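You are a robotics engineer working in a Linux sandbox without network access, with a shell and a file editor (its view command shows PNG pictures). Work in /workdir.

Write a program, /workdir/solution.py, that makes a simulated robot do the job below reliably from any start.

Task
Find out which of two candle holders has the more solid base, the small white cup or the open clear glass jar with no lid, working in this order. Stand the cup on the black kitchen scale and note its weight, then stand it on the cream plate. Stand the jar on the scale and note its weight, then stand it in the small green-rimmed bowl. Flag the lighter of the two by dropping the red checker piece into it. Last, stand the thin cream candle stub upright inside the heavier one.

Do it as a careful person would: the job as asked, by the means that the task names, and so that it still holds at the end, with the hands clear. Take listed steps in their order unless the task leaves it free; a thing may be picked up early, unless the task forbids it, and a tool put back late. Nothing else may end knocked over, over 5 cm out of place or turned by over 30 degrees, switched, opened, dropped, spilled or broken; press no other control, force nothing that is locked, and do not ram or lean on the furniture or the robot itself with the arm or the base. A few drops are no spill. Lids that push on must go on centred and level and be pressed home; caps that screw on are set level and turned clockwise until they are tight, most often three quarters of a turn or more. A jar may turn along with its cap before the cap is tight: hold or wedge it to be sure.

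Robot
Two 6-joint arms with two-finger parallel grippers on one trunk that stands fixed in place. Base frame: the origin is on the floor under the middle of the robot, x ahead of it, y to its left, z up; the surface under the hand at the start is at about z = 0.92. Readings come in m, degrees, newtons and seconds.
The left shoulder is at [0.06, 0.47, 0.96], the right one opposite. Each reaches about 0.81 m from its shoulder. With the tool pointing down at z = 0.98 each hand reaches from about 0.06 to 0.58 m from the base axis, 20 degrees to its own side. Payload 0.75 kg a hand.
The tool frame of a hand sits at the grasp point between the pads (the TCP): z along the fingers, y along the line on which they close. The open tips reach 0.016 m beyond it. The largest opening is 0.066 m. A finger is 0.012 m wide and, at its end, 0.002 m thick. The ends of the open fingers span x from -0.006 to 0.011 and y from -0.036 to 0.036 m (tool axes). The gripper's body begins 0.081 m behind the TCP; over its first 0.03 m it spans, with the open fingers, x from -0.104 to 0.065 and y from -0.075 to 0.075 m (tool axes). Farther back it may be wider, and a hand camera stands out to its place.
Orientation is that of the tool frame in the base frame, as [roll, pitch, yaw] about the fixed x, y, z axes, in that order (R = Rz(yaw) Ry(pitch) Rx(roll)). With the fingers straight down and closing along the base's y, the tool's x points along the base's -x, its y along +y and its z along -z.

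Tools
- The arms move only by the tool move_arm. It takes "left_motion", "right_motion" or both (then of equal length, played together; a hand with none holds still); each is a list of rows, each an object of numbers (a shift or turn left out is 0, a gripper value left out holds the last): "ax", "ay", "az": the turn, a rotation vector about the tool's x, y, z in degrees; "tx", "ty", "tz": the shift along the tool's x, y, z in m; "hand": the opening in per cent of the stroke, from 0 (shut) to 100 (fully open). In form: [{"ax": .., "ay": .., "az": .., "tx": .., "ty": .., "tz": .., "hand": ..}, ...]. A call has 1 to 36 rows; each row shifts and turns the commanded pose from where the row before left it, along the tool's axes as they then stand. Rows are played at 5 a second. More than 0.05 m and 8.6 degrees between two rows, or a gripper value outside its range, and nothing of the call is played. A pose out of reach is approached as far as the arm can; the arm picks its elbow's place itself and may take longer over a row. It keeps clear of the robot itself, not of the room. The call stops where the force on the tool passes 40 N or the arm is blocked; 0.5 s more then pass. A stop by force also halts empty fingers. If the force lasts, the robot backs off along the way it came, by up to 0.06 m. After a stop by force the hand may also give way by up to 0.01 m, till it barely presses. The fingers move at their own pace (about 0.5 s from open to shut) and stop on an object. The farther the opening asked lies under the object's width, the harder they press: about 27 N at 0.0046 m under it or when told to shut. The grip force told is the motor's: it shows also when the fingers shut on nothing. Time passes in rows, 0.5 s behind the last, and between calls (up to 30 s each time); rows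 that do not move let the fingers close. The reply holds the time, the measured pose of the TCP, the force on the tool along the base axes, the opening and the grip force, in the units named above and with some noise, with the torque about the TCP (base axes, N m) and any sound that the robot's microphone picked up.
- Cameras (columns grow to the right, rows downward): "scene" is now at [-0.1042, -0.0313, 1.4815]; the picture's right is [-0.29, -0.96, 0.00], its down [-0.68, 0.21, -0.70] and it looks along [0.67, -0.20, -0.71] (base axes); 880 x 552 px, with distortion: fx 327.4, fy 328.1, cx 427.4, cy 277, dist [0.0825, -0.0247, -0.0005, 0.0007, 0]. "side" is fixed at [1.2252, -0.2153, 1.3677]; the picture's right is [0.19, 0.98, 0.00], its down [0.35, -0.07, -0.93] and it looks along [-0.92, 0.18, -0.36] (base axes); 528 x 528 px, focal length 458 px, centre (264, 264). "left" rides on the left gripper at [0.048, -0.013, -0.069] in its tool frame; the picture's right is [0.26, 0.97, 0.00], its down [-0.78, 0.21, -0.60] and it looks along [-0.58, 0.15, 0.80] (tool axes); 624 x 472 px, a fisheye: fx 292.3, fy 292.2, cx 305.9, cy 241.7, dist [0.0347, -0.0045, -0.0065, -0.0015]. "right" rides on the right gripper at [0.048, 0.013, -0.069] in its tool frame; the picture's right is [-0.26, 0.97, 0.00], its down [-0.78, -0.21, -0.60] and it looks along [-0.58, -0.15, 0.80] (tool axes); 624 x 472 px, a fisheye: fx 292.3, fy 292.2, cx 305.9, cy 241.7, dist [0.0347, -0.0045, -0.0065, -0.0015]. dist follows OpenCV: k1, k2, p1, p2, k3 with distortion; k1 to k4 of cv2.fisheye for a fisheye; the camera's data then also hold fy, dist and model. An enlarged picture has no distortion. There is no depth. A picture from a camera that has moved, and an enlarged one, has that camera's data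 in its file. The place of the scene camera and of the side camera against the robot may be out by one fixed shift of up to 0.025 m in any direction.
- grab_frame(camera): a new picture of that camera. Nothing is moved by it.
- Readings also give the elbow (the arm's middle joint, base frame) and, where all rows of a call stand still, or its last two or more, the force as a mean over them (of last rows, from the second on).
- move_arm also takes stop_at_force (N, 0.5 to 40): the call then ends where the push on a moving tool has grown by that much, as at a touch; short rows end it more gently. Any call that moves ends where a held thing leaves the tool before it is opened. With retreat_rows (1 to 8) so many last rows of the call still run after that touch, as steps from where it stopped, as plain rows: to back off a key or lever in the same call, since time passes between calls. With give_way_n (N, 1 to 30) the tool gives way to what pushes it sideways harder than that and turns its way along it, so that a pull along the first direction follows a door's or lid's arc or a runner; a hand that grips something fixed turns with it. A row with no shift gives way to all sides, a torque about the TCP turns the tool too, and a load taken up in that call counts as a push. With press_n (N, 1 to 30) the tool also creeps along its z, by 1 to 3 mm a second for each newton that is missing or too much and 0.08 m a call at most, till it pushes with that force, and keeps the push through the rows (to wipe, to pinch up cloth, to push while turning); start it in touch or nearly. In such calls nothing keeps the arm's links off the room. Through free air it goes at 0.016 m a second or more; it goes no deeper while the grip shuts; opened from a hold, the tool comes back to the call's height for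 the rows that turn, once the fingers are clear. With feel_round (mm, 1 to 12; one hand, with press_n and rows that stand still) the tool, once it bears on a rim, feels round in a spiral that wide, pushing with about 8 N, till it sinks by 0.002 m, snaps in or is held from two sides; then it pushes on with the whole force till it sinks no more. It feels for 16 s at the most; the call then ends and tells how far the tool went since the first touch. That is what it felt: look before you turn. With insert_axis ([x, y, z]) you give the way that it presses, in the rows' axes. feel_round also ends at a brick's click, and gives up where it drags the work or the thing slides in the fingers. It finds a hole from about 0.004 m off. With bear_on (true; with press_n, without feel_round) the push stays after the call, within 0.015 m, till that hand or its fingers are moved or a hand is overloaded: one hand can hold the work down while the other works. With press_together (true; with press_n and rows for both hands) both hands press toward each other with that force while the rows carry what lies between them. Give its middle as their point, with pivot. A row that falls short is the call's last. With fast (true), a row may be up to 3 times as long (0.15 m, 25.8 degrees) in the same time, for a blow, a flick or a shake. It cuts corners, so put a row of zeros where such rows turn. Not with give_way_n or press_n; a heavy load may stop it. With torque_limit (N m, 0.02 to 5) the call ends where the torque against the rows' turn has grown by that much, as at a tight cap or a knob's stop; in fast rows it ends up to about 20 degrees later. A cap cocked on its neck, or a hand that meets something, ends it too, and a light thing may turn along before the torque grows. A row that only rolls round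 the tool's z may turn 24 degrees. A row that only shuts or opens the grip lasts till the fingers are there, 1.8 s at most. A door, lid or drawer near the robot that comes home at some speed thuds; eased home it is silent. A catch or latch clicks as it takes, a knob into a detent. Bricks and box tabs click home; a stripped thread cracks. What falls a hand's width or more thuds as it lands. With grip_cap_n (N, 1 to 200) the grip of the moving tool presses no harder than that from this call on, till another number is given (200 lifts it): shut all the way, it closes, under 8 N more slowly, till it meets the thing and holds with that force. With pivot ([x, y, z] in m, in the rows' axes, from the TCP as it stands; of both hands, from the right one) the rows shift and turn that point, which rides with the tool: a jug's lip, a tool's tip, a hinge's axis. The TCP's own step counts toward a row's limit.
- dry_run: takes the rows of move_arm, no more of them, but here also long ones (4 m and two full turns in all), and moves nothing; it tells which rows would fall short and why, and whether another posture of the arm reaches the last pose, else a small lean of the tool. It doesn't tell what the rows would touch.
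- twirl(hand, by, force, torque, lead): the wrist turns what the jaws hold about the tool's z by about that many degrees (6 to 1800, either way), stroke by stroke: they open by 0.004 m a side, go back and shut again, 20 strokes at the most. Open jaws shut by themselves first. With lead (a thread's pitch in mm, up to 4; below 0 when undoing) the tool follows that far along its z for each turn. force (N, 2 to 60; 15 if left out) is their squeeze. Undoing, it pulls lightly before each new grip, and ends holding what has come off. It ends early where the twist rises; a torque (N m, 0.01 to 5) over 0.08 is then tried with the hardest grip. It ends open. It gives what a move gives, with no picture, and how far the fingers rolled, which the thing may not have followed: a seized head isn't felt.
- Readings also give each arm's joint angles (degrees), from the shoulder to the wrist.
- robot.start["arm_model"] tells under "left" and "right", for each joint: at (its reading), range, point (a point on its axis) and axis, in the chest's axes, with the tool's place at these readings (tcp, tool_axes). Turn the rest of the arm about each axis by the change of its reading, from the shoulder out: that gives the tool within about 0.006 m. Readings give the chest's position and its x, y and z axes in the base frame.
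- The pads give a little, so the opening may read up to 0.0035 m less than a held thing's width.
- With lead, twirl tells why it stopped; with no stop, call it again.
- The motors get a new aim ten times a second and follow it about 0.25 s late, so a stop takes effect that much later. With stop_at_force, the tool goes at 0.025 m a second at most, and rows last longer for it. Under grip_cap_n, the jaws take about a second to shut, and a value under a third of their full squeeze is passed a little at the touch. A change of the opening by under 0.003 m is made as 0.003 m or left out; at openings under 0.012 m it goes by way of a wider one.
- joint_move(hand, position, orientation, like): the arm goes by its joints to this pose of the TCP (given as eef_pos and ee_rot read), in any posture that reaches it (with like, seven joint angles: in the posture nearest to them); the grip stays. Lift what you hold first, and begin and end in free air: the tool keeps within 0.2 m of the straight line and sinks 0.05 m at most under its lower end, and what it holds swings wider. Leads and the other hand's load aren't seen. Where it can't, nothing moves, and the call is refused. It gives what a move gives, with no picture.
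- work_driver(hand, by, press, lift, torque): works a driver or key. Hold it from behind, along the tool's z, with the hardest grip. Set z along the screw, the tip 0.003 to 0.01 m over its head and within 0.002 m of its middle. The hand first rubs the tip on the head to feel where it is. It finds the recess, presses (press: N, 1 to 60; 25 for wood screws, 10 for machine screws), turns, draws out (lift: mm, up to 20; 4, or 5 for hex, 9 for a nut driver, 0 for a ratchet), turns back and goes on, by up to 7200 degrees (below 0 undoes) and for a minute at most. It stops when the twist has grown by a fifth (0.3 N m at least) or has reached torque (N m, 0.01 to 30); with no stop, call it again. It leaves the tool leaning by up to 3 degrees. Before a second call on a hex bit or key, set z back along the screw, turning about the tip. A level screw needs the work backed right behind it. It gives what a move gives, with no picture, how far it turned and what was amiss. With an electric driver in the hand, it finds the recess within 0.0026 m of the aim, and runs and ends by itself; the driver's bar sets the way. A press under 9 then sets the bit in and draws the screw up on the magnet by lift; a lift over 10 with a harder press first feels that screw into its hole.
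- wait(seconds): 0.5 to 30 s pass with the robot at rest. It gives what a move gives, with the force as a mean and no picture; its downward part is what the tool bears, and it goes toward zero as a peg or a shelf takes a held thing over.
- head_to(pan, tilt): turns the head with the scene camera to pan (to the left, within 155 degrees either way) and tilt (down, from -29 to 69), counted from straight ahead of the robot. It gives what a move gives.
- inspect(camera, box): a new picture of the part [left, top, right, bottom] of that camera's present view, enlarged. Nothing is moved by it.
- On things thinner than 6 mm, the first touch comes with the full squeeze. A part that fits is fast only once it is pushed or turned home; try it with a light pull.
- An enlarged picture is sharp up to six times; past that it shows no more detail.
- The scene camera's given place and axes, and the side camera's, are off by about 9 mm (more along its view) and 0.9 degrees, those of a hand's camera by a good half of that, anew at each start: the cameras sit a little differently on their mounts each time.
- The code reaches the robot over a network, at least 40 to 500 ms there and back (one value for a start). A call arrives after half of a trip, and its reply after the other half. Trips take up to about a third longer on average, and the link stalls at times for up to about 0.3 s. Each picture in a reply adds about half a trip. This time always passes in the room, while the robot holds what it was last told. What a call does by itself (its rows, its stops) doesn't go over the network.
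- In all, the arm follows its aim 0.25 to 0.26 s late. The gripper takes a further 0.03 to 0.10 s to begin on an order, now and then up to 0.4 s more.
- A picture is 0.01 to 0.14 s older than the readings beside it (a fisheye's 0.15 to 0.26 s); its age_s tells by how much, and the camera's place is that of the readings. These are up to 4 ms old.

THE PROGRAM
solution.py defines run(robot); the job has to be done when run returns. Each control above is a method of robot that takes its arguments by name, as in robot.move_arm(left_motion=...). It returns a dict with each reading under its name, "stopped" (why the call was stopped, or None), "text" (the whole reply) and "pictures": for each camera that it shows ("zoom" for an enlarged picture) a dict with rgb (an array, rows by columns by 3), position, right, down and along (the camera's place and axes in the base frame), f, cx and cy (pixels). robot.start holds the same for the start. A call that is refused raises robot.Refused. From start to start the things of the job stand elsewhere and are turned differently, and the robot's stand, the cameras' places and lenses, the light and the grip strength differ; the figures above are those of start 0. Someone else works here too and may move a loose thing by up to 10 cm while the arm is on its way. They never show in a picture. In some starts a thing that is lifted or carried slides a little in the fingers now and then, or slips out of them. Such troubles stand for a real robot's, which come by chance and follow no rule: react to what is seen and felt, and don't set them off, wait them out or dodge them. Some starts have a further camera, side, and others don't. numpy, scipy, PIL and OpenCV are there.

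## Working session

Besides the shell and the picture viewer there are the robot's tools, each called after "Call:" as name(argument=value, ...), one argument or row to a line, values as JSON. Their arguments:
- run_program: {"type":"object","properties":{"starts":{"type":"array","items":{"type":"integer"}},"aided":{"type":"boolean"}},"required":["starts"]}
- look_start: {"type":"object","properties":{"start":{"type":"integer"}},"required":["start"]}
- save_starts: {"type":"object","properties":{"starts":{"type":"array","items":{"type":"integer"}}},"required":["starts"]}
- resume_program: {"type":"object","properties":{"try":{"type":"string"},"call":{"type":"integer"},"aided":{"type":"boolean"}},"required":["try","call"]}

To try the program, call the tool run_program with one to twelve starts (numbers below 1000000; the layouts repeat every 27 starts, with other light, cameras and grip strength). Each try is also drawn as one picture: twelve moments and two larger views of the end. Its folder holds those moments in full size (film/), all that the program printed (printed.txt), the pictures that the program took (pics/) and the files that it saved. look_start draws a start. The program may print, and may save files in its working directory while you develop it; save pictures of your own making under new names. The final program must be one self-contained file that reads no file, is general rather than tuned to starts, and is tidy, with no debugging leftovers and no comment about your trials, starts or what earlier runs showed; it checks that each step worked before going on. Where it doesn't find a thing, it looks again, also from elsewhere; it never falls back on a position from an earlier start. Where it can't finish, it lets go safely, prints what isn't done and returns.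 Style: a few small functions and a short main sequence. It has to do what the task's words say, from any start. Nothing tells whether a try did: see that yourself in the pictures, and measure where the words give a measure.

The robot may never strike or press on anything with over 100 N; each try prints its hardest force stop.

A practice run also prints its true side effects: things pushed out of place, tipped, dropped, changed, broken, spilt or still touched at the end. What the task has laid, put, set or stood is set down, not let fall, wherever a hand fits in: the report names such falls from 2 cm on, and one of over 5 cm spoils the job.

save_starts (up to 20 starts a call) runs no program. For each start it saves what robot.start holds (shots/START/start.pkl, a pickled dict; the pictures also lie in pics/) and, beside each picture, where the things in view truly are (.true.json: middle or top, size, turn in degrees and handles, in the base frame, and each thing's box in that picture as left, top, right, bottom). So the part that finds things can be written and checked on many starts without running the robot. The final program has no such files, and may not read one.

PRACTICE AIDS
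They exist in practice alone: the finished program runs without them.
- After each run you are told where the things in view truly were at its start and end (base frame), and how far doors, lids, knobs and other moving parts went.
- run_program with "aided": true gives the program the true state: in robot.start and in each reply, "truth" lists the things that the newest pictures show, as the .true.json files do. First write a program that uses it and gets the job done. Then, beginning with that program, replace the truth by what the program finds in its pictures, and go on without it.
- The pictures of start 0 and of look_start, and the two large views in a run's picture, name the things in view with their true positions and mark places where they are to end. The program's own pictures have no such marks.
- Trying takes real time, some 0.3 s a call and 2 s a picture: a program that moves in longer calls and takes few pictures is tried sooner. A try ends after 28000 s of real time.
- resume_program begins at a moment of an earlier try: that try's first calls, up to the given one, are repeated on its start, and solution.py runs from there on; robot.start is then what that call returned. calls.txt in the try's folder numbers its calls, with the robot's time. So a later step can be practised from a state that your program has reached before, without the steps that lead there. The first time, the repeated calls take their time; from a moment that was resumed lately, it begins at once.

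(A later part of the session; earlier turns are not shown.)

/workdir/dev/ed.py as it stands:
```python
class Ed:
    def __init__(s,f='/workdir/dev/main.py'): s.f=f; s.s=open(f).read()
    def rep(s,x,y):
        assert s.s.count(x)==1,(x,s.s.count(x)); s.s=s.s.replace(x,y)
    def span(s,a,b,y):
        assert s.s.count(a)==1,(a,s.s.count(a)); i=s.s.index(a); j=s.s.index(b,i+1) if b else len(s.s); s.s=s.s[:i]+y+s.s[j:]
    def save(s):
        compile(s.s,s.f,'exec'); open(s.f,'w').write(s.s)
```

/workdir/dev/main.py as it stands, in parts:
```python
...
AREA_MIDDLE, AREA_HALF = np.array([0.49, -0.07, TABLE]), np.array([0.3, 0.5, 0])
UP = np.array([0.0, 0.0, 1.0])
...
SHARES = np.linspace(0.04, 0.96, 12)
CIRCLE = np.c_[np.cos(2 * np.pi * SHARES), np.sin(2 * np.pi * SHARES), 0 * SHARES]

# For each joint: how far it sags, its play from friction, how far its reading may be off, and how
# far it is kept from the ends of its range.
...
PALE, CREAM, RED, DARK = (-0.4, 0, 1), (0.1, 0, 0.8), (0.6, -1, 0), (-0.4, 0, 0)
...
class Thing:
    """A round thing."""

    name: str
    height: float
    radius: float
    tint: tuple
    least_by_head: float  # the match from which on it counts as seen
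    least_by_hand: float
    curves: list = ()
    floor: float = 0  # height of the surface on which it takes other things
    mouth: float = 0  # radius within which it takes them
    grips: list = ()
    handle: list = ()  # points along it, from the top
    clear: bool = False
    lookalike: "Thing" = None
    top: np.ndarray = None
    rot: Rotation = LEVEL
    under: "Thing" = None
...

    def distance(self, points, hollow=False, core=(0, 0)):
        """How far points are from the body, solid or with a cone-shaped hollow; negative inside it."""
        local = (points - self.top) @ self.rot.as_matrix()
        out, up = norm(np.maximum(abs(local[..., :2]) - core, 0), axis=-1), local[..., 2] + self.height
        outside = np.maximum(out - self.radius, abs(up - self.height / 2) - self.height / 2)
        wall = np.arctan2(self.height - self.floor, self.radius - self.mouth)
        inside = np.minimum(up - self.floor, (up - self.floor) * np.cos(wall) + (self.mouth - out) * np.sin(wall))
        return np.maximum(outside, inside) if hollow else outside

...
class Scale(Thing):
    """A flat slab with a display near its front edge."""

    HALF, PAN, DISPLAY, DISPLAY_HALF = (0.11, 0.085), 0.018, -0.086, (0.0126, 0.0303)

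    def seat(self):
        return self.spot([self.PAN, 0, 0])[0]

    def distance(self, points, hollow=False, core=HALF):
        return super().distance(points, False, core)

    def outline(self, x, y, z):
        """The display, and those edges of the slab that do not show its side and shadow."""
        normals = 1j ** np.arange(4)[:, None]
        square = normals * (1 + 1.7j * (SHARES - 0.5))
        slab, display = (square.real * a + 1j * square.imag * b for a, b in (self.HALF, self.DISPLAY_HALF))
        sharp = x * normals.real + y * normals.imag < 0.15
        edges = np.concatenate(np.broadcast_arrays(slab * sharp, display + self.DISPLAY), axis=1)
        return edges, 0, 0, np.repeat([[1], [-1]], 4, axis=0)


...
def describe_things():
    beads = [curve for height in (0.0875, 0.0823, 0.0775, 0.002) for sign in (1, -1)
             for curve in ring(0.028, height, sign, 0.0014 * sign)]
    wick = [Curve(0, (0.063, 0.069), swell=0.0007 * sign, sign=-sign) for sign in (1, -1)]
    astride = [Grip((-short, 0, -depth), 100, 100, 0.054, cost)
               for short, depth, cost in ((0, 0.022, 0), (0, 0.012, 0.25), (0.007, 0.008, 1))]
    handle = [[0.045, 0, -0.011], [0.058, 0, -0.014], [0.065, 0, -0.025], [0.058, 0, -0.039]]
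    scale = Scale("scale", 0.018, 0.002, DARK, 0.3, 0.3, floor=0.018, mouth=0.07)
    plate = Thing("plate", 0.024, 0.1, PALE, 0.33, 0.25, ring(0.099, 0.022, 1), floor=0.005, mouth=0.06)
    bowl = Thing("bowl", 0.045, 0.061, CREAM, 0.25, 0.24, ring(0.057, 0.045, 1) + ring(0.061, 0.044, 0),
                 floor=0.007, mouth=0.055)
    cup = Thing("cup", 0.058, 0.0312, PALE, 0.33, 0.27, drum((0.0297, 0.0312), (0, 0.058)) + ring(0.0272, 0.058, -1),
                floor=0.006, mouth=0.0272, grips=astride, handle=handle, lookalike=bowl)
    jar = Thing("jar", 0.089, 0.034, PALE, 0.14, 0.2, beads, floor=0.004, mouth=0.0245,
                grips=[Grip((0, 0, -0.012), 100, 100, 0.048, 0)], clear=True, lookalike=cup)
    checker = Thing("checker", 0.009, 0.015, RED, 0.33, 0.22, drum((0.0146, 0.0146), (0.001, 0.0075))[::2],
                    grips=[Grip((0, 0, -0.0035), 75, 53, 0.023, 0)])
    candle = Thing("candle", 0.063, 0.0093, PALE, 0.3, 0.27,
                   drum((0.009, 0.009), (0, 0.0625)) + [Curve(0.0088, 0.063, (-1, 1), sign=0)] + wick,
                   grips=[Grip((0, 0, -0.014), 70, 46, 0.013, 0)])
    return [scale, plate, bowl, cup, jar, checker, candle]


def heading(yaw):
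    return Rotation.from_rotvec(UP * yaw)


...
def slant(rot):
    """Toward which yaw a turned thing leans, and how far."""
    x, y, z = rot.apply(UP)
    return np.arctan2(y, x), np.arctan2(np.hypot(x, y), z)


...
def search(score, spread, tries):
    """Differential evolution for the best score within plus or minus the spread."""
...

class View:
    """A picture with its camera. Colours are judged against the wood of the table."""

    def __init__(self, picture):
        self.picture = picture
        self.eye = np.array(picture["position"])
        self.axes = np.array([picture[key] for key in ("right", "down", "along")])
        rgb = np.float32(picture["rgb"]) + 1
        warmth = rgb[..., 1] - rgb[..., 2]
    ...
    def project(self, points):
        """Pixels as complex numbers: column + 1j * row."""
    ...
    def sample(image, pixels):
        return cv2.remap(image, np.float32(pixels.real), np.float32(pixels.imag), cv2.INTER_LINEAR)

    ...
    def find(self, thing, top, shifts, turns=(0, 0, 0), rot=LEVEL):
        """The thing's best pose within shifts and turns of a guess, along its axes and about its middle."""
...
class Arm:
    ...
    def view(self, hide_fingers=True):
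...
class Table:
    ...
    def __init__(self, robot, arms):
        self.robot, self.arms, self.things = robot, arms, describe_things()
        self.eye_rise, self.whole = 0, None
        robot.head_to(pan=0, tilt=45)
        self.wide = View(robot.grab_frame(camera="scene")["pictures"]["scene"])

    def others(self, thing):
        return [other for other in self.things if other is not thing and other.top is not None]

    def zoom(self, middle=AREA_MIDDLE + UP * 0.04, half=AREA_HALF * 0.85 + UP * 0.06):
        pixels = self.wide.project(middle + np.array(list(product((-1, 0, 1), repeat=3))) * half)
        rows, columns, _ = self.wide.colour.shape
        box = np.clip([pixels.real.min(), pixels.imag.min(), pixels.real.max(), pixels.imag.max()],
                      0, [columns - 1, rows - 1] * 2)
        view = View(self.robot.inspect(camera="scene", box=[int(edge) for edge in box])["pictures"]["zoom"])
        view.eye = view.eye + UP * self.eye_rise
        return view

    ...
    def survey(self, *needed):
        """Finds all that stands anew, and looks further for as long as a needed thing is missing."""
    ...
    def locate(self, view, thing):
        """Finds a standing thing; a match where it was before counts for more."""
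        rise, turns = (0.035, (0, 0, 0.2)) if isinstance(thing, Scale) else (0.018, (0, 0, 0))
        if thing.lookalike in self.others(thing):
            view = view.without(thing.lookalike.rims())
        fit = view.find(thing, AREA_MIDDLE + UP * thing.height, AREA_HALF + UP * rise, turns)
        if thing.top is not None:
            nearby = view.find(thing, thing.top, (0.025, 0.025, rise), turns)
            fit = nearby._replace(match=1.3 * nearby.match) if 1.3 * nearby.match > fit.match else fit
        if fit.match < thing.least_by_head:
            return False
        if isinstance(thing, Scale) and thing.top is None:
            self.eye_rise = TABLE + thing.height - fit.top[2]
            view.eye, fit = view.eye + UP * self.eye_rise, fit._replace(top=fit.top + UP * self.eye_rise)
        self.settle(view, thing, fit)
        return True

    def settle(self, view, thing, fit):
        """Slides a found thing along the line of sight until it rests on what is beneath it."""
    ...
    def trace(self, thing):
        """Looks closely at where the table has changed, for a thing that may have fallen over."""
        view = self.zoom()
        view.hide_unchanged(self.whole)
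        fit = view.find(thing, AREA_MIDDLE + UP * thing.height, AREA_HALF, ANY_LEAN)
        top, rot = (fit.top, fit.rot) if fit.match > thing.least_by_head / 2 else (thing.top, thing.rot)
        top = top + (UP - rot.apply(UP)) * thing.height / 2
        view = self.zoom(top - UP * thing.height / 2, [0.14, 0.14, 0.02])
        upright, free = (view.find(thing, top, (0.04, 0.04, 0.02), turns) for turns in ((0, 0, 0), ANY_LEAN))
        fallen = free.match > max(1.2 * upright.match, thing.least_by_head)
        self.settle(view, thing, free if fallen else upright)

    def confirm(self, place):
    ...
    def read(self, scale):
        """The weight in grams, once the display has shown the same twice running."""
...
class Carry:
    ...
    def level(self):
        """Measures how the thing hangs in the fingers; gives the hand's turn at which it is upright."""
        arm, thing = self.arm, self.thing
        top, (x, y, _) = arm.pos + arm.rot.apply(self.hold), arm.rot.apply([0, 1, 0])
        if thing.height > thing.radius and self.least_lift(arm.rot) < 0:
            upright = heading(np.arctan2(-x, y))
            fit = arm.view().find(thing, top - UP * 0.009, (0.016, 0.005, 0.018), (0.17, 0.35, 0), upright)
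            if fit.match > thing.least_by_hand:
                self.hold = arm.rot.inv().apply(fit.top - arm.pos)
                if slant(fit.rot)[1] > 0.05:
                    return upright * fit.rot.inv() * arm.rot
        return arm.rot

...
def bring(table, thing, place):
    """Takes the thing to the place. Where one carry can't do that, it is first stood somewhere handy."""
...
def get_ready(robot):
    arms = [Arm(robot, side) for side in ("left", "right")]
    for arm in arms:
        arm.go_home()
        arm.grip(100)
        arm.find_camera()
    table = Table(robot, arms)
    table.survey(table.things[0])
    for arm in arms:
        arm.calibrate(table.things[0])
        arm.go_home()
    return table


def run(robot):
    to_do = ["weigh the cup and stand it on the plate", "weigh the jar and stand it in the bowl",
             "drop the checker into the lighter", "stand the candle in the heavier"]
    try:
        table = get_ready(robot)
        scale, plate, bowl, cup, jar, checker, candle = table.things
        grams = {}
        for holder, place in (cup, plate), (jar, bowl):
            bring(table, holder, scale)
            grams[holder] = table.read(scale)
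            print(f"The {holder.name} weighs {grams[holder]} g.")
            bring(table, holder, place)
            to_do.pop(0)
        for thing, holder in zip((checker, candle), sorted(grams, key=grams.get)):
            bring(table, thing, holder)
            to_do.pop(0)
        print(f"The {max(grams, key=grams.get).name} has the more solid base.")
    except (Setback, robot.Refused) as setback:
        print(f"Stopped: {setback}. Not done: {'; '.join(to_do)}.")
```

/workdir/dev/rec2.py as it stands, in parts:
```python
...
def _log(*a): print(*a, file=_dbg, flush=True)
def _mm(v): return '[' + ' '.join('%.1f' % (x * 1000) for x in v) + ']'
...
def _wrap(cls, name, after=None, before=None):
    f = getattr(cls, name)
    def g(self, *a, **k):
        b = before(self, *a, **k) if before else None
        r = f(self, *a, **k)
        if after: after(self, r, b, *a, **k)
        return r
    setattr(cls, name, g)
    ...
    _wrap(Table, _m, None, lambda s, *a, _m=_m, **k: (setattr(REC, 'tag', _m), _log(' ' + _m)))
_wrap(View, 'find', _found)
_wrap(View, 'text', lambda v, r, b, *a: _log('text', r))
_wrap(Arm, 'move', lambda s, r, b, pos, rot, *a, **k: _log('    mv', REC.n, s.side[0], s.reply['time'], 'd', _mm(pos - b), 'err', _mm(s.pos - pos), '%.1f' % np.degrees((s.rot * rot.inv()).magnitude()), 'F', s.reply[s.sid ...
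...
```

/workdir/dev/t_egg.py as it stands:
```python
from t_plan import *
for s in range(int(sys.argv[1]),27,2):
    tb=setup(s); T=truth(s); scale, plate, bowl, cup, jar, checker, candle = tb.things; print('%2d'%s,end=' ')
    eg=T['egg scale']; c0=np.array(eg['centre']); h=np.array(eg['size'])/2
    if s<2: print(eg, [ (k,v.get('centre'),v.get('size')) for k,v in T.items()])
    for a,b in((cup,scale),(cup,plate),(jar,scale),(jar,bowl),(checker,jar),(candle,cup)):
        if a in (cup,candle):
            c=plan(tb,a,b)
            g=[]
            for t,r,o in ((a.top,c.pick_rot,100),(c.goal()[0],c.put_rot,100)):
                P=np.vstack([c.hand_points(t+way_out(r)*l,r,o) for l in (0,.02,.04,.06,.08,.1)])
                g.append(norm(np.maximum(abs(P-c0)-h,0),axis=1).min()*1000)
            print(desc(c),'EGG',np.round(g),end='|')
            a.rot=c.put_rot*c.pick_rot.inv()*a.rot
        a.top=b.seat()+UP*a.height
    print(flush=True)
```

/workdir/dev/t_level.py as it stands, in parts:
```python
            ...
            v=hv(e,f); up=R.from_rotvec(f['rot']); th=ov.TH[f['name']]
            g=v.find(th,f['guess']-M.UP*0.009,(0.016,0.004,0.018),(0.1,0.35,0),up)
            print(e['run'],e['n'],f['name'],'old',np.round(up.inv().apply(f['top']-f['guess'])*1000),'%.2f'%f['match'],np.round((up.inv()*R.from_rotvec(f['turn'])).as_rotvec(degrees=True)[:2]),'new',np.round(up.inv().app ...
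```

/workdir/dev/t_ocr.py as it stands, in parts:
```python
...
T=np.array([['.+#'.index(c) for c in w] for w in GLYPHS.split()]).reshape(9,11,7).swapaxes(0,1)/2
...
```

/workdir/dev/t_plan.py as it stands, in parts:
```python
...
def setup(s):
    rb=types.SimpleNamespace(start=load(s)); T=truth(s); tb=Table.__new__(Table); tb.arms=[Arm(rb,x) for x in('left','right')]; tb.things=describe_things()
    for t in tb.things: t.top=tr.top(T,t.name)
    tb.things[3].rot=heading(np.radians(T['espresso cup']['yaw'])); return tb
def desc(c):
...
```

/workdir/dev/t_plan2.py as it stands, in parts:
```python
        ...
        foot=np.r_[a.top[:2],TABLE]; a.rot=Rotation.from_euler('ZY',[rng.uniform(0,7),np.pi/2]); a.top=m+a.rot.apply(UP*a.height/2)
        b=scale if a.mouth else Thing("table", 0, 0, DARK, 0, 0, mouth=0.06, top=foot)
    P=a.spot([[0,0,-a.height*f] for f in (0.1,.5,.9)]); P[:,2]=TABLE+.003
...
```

```bash
cd /workdir/dev; python3 - <<'E'
from ed import Ed
e=Ed()
e.rep('''    """A round thing."""

    name: str
    height: float
    radius: float
    tint: tuple
    least_by_head: float  # the match from which on it counts as seen
    least_by_hand: float
    curves: list = ()
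''','''    """A round thing, or a box with rounded corners."""

    name: str
    height: float
    radius: float
    tint: tuple = DARK
    least_by_head: float = 0.3  # the match from which on it counts as seen
    least_by_hand: float = 0.3
    curves: list = ()
    core: tuple = (0, 0)  # half the length and width of a box
''')
e.rep("def distance(self, points, hollow=False, core=(0, 0)):","def distance(self, points, hollow=False):")
e.rep("abs(local[..., :2]) - core, 0)","abs(local[..., :2]) - self.core, 0)")
e.rep('''    HALF, PAN, DISPLAY, DISPLAY_HALF = (0.11, 0.085), 0.018, -0.086, (0.0126, 0.0303)''','''    PAN, DISPLAY, DISPLAY_HALF = 0.018, -0.086, (0.0126, 0.0303)''')
e.rep('''    def distance(self, points, hollow=False, core=HALF):
        return super().distance(points, False, core)

''','')
e.rep("(self.HALF, self.DISPLAY_HALF)","(self.core, self.DISPLAY_HALF)")
e.rep('Scale("scale", 0.018, 0.002, DARK, 0.3, 0.3, floor=0.018, mouth=0.07)','Scale("scale", 0.018, 0.002, core=(0.11, 0.085), floor=0.018, mouth=0.07)')
e.rep('Thing("table", 0, 0, DARK, 0, 0, mouth=0.06, top=foot)','Thing("table", 0, 0, mouth=0.06, top=foot)')
e.rep('''class View:''','''def favour(likely, other, factor):
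    """The likely fit, unless the other one is better by that factor."""
    return other if other.match > factor * likely.match else likely


class View:''')
e.rep('''            fit = nearby._replace(match=1.3 * nearby.match) if 1.3 * nearby.match > fit.match else fit
''','''            fit = favour(nearby._replace(match=1.3 * nearby.match), fit, 1)
''')
e.rep('''        fallen = free.match > max(1.2 * upright.match, thing.least_by_head)
        self.settle(view, thing, free if fallen else upright)
''','''        self.settle(view, thing, favour(upright, free, 1.2) if free.match > thing.least_by_head else upright)
''')
e.rep('''            upright = heading(np.arctan2(-x, y))
            fit = arm.view().find(thing, top - UP * 0.009, (0.016, 0.005, 0.018), (0.17, 0.35, 0), upright)
''','''            view, upright = arm.view(), heading(np.arctan2(-x, y))
            fit = favour(view.find(thing, top, (0.002, 0.002, 0.002), (0.04, 0.04, 0), upright),
                         view.find(thing, top - UP * 0.011, (0.016, 0.005, 0.016), (0.17, 0.35, 0), upright), 1.2)
''')
e.rep("if slant(fit.rot)[1] > 0.05:","if slant(fit.rot)[1] > 0.06:")
e.rep('''        self.eye_rise, self.whole = 0, None
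''','''        self.eye_rise, self.whole, self.bystanders = 0, None, []
''')
e.rep('''        return [other for other in self.things if other is not thing and other.top is not None]
''','''        return [other for other in self.things + self.bystanders if other is not thing and other.top is not None]

    def find_bystander(self):
        """Finds the green egg scale, which is no part of the job but tall enough to be in the way."""
        green = cv2.GaussianBlur(np.float32(self.wide.colour @ (-1, 1, 0) > 0.015), None, 2)
        foot = AREA_MIDDLE + CUBE * [0.07, 0.03, 0.005] + UP * (0.015 - self.eye_rise)
        shift, share = search(lambda shifts: View.sample(green, self.wide.project(foot + shifts[:, None])).mean(1),
                              1.3 * AREA_HALF, 8000)
        if share > 0.36:
            self.bystanders = [Thing("egg scale", 0.08, 0.01, core=(0.07, 0.02), top=AREA_MIDDLE + shift + UP * 0.08)]
''')
e.rep("middle + np.array(list(product((-1, 0, 1), repeat=3))) * half","middle + CUBE * half")
e.rep("0 * SHARES]\n","0 * SHARES]\nCUBE = np.array(list(product((-1, -0.5, 0, 0.5, 1), repeat=3)))\n")
e.rep('''    table.survey(table.things[0])
''','''    table.survey(table.things[0])
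    table.find_bystander()
''')
e.rep('''             "drop the checker into the lighter", "stand the candle in the heavier"]''','''             "drop the checker into the lighter", "stand the candle in the heavier",
             "see that both holders are still in their places"]''')
e.rep('''        grams = {}
        for holder, place in (cup, plate), (jar, bowl):
''','''        grams, places = {}, {cup: plate, jar: bowl}
        for holder, place in places.items():
''')
e.rep('''            to_do.pop(0)
        print(f"The {max''','''            to_do.pop(0)
        for holder, place in places.items():
            bring(table, holder, place)
        print(f"The {max''')
e.save()
r=Ed('/workdir/dev/rec2.py')
r.rep("_wrap(View, 'find', _found)","_wrap(View, 'find', _found)\n_wrap(Table, 'find_bystander', lambda s, *a: _log('EGG', [_mm(b.top - s.things[0].top) for b in s.bystanders]))")
r.save()
E
sed -i 's/Thing("table", 0, 0, DARK, 0, 0, mouth/Thing("table", 0, 0, mouth/' t_plan2.py
python3 - <<'E'
s=open('/workdir/dev/t_plan.py').read()
s=s.replace("    tb.things[3].rot=","    tb.bystanders=[Thing('egg scale', 0.08, 0.01, core=(0.07, 0.02), top=np.r_[T['egg scale']['centre'][:2],1.0])]\n    tb.things[3].rot=")
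open('/workdir/dev/t_plan.py','w').write(s)
s=open('/workdir/dev/t_level.py').read()
s=s.replace("g=v.find(th,f['guess']-M.UP*0.009,(0.016,0.004,0.018),(0.1,0.35,0),up)","g=v.find(th,f['guess']+M.UP*(0.009 if e['run']>'022' else 0),(0.002,0.002,0.002),(0.04,0.04,0),up)")
open('/workdir/dev/t_level.py','w').write(s)
E
export OMP_NUM_THREADS=1; python3 t_level.py '020*,021*,022*' | cut -c1-130;  (python3 t_egg.py 0 > /tmp/e0.txt &) ; python3 t_egg.py 1 > /tmp/e1.txt; sleep 10; cat /tmp/e0.txt /tmp/e1.txt | grep -v "name" | cut -d'|' -f2,3
```

```text
020_start1 135 jar old [ 1. -0.  1.] 0.30 [-0. -0.] new [ 1. -0.  1.] 0.30 [-0. -0.] true tilt 0
020_start11 111 jar old [ 0. -1.  1.] 0.40 [-0. -1.] new [ 0. -1.  1.] 0.40 [-0. -1.] true tilt 0
020_start11 167 jar old [ 0. -1.  0.] 0.27 [ 0. -2.] new [ 0. -1.  0.] 0.27 [ 0. -2.] true tilt 2
020_start15 97 cup old [ 1.  0. -0.] 0.48 [-1. -0.] new [ 1.  0. -0.] 0.48 [-1. -0.] true tilt 1
020_start15 130 jar old [-0.  0.  1.] 0.38 [-1. -1.] new [-0.  0.  1.] 0.38 [-1. -1.] true tilt 1
020_start15 175 jar old [ 0. -0. -1.] 0.35 [1. 0.] new [ 0. -0. -1.] 0.35 [1. 0.] true tilt 0
020_start16 81 cup old [ 2.  0. -0.] 0.39 [-1.  1.] new [ 2.  0. -0.] 0.39 [-1.  1.] true tilt 0
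020_start16 151 jar old [ 1.  0. -1.] 0.35 [-1.  0.] new [ 1.  0. -1.] 0.35 [-1.  0.] true tilt 0
020_start2 146 jar old [ 0. -1. -3.] 0.32 [-0. -0.] new [-1. -1. -2.] 0.31 [-0. -0.] true tilt 0
020_start26 98 cup old [ 2. -0. -1.] 0.41 [-0. -3.] new [ 1.  0. -0.] 0.35 [-1. -2.] true tilt 3
020_start26 176 jar old [ 0. -1.  1.] 0.35 [0. 1.] new [ 0. -1.  1.] 0.35 [-0.  1.] true tilt 1
020_start5 135 jar old [ 1. -1.  0.] 0.31 [0. 1.] new [ 1. -1.  0.] 0.31 [0. 1.] true tilt 1
020_start7 150 jar old [-1.  1. -0.] 0.36 [-0. -1.] new [-1.  1. -0.] 0.36 [-0. -1.] true tilt 1
020_start7 189 jar old [ 1.  1. -1.] 0.34 [-0. -1.] new [ 1.  1. -1.] 0.34 [-0. -1.] true tilt 1
021_start7 95 cup old [-11.  -1. -12.] 0.24 [-6. -0.] new [-0.  1. -2.] 0.12 [2. 1.] true tilt 10
021_start7 131 jar old [-1.  0.  1.] 0.37 [ 0. -1.] new [-1.  0.  1.] 0.37 [ 0. -1.] true tilt 0
021_start7 168 jar old [ 1. -0. -2.] 0.35 [ 1. -0.] new [ 1. -0. -2.] 0.35 [ 1. -0.] true tilt 1
021_start7 220 candle old [ 2.  1. -1.] 0.44 [-1.  2.] new [ 2.  1. -2.] 0.44 [-2.  2.] true tilt 1
022_start9 57 cup old [ 1.  0. 10.] 0.46 [-1.  0.] new [ 1.  0. 10.] 0.46 [-1.  0.] true tilt 1
022_start9 165 jar old [ 5. -1.  5.] 0.25 [2. 1.] new [ 1. -2.  8.] 0.25 [ 1. -0.] true tilt 0
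022_start9 226 candle old [3. 1. 9.] 0.38 [-1.  2.] new [2. 1. 9.] 0.39 [-1.  2.] true tilt 1
l0 t54 s 10 e59 w25 g30/15 z48 h21 1.2 EGG [199.  32.]|l0 t18 s  0 e63 w54 g33/7 z45 h0 0.7 EGG [17. 74.]
l0 t54 s 30 e55 w25 g30/15 z48 h19 1.7 EGG [263.  45.]|l0 t10 s  0 e65 w67 g36/7 z45 h0 0.6 EGG [150.  84.]
l0 t34 s 10 e65 w32 g31/31 z49 h22 0.6 EGG [263.  37.]|l0 t 6 s  0 e75 w71 g41/7 z46 h0 0.4 EGG [175.  74.]
l0 t22 s  0 e63 w49 g31/31 z49 h30 0.3 EGG [289.  66.]|l0 t 6 s  0 e79 w68 g47/7 z46 h0 0.4 EGG [111.  91.]
l0 t34 s  0 e65 w33 g31/31 z49 h29 0.5 EGG [250.  40.]|l0 t 6 s  0 e67 w68 g59/7 z46 h0 0.4 EGG [58. 76.]
l0 t34 s  0 e65 w32 g31/31 z49 h29 0.5 EGG [250.  47.]|l0 t 6 s  0 e73 w68 g27/7 z46 h0 0.4 EGG [73. 85.]
l0 t46 s  0 e57 w17 g30/29 z48 h25 0.8 EGG [213.  27.]|l0 t18 s  0 e65 w60 g30/7 z45 h0 0.7 EGG [190.  69.]
l0 t34 s  0 e65 w33 g31/31 z49 h29 0.5 EGG [250.  67.]|l0 t 6 s  0 e68 w68 g64/7 z46 h0 0.4 EGG [ 85. 105.]
l0 t34 s  0 e65 w33 g31/31 z49 h46 0.5 EGG [250.  67.]|l0 t 6 s  0 e68 w68 g23/7 z46 h0 0.4 EGG [102. 105.]
l0 t46 s  0 e57 w15 g25/17 z48 h25 0.9 EGG [213.  12.]|l0 t30 s  0 e65 w44 g26/6 z44 h0 1.0 EGG [170.  45.]
l0 t46 s  0 e57 w19 g30/29 z48 h25 0.8 EGG [213.  30.]|l0 t26 s  0 e66 w47 g32/6 z44 h0 0.9 EGG [160.  63.]
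l0 t34 s  0 e65 w32 g31/31 z49 h29 0.5 EGG [250.  50.]|l0 t 6 s  0 e73 w68 g23/7 z46 h0 0.4 EGG [92. 88.]
l0 t34 s  0 e65 w33 g31/31 z49 h29 0.5 EGG [250.  48.]|l0 t 6 s  0 e68 w70 g22/7 z46 h0 0.4 EGG [128.  85.]
l0 t42 s-40 e62 w20 g31/31 z49 h22 1.0 EGG [200.  45.]|l0 t 6 s  0 e72 w69 g35/7 z46 h0 0.4 EGG [145.  94.]
l1 t62 s-40 e52 w16 g30/11 z48 h23 2.2 EGG [145.  19.]|l0 t18 s  0 e66 w54 g46/7 z45 h0 0.7 EGG [38. 67.]
l0 t34 s  0 e65 w33 g31/31 z49 h26 0.5 EGG [250.  67.]|l0 t 6 s  0 e70 w68 g51/7 z46 h0 0.4 EGG [151. 105.]
l0 t50 s 10 e61 w16 g30/22 z48 h19 1.1 EGG [218.  28.]|l0 t22 s  0 e66 w50 g58/6 z44 h0 0.8 EGG [122.  88.]
l0 t34 s 10 e65 w32 g31/28 z49 h24 0.6 EGG [263.  29.]|l0 t 6 s  0 e77 w68 g56/7 z46 h0 0.4 EGG [139.  65.]
r0 t54 s-20 e58 w21 g30/15 z48 h42 1.1 EGG [346. 141.]|l0 t18 s  0 e62 w59 g21/7 z45 h0 0.8 EGG [136.  94.]
r0 t50 s 10 e57 w16 g30/22 z48 h35 1.0 EGG [357. 138.]|l0 t34 s  0 e61 w35 g26/6 z44 h0 1.2 EGG [30. 73.]
l0 t22 s  0 e63 w51 g31/31 z49 h30 0.3 EGG [289.  62.]|l0 t 6 s  0 e69 w68 g55/7 z46 h0 0.4 EGG [133.  85.]
l0 t34 s-20 e62 w33 g31/31 z49 h22 0.7 EGG [235.  67.]|l0 t 6 s  0 e68 w71 g34/7 z46 h0 0.4 EGG [207. 105.]
l0 t50 s  0 e62 w14 g30/16 z48 h25 0.9 EGG [202.  11.]|l0 t10 s  0 e63 w69 g27/7 z45 h0 0.6 EGG [206.  63.]
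l0 t34 s  0 e65 w32 g31/31 z49 h23 0.5 EGG [250.  43.]|l0 t 6 s  0 e73 w68 g54/7 z46 h0 0.4 EGG [77. 80.]
l0 t34 s  0 e65 w32 g31/31 z49 h29 0.5 EGG [250.  47.]|l0 t 6 s  0 e73 w68 g48/7 z46 h0 0.4 EGG [121.  85.]
l0 t46 s  0 e57 w16 g30/27 z48 h25 0.8 EGG [213.  22.]|l0 t14 s  0 e67 w62 g36/7 z45 h0 0.6 EGG [124.  66.]
l0 t34 s  0 e65 w32 g31/31 z49 h29 0.5 EGG [250.  31.]|l0 t 6 s  0 e74 w68 g48/7 z46 h0 0.4 EGG [53. 67.]
```

```bash
cd /workdir; cat dev/main.py dev/rec2.py > solution.py; cp dev/main.py dev/main_v5.py
```

```text
(no output)
```

Call:
run_program(
  starts=[17,12],
  aided=true,
)

```text
start 17: the program ran to its end; ended at 386 s after 255 calls; force stops 0; side effects: none; picture: runs/023_start17/film.png
truly, at the start (base frame, m): espresso cup middle [0.599, -0.03, 0.949], turned 0.0 degrees; kitchen scale pan top [0.438, -0.07, 0.938], turned -90.0 degrees; side plate middle [0.395, 0.193, 0.932], turned -96.0 degrees; mason jar middle [0.599, -0.188, 0.964], turned 49.0 degrees; pudding basin middle [0.429, -0.348, 0.943], turned 35.0 degrees; checker middle [0.422, -0.209, 0.924], turned 116.0 degrees; candle stub middle [0.326, 0.044, 0.952], turned -169.0 degrees; kitchen scale tare button middle [0.334, -0.125, 0.939], slid to -0.0 (shut 0.0, open 0.002); egg scale middle [0.47, 0.35, 0.962], turned 0.0 degrees; kitchen scale middle [0.42, -0.07, 0.929], turned -90.0 degrees; egg scale pan middle [0.518, 0.35, 0.967], slid to 0.0001 (shut 0.0, open 0.006)
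truly, at the end (base frame, m): espresso cup middle [0.411, 0.196, 0.954], turned 10.0 degrees; kitchen scale pan top [0.438, -0.07, 0.938], turned -90.0 degrees; side plate middle [0.395, 0.193, 0.932], turned -96.0 degrees; mason jar middle [0.429, -0.347, 0.971], turned 41.0 degrees; pudding basin middle [0.429, -0.348, 0.943], turned 35.0 degrees; checker middle [0.429, -0.348, 0.935], turned 98.0 degrees; candle stub middle [0.393, 0.194, 0.963], turned -148.0 degrees; egg scale middle [0.47, 0.35, 0.962], turned 0.0 degrees; egg scale pan middle [0.518, 0.35, 0.967], slid to 0.0001 (shut 0.0, open 0.006); kitchen scale tare button middle [0.334, -0.125, 0.939], slid to -0.0 (shut 0.0, open 0.002)
truly, parts that move: kitchen scale tare button slides from 0 (shut) to 2 (open) mm: -0 at the start, -0 to -0 on the way, -0 at the end; egg scale pan slides from 0 (shut) to 6 (open) mm: 0.1 at the start, 0.1 to 0.1 on the way, 0.1 at the end
The cup weighs 149 g.
The jar weighs 132 g.
The cup has the more solid base.

start 12: the program ran to its end; ended at 411 s after 247 calls; force stops 0; side effects: none; picture: runs/023_start12/film.png
truly, at the start (base frame, m): espresso cup middle [0.599, -0.03, 0.949], turned 0.0 degrees; kitchen scale pan top [0.438, -0.07, 0.938], turned -90.0 degrees; side plate middle [0.494, 0.18, 0.932], turned -81.0 degrees; mason jar middle [0.679, -0.254, 0.964], turned -49.0 degrees; pudding basin middle [0.526, -0.34, 0.943], turned -115.0 degrees; checker middle [0.486, -0.204, 0.924], turned 90.0 degrees; candle stub middle [0.313, 0.052, 0.952], turned 7.0 degrees; kitchen scale tare button middle [0.334, -0.125, 0.939], slid to -0.0 (shut 0.0, open 0.002); egg scale middle [0.47, 0.35, 0.962], turned 0.0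 degrees; kitchen scale middle [0.42, -0.07, 0.929], turned -90.0 degrees; egg scale pan middle [0.518, 0.35, 0.967], slid to 0.0001 (shut 0.0, open 0.006)
truly, at the end (base frame, m): espresso cup middle [0.51, 0.189, 0.954], turned 26.0 degrees; kitchen scale pan top [0.438, -0.07, 0.938], turned -90.0 degrees; side plate middle [0.494, 0.18, 0.932], turned -81.0 degrees; mason jar middle [0.526, -0.338, 0.971], turned -52.0 degrees; pudding basin middle [0.526, -0.34, 0.943], turned -115.0 degrees; checker middle [0.527, -0.339, 0.935], turned 73.0 degrees; candle stub middle [0.489, 0.184, 0.963], turned 33.0 degrees; egg scale middle [0.47, 0.35, 0.962], turned 0.0 degrees; egg scale pan middle [0.518, 0.35, 0.967], slid to 0.0001 (shut 0.0, open 0.006); kitchen scale tare button middle [0.334, -0.125, 0.939], slid to -0.0 (shut 0.0, open 0.002)
truly, parts that move: kitchen scale tare button slides from 0 (shut) to 2 (open) mm: -0 at the start, -0 to -0 on the way, -0 at the end; egg scale pan slides from 0 (shut) to 6 (open) mm: 0.1 at the start, 0.1 to 0.1 on the way, 0.1 at the end
The cup weighs 148 g.
The jar weighs 132 g.
The cup has the more solid base.
```

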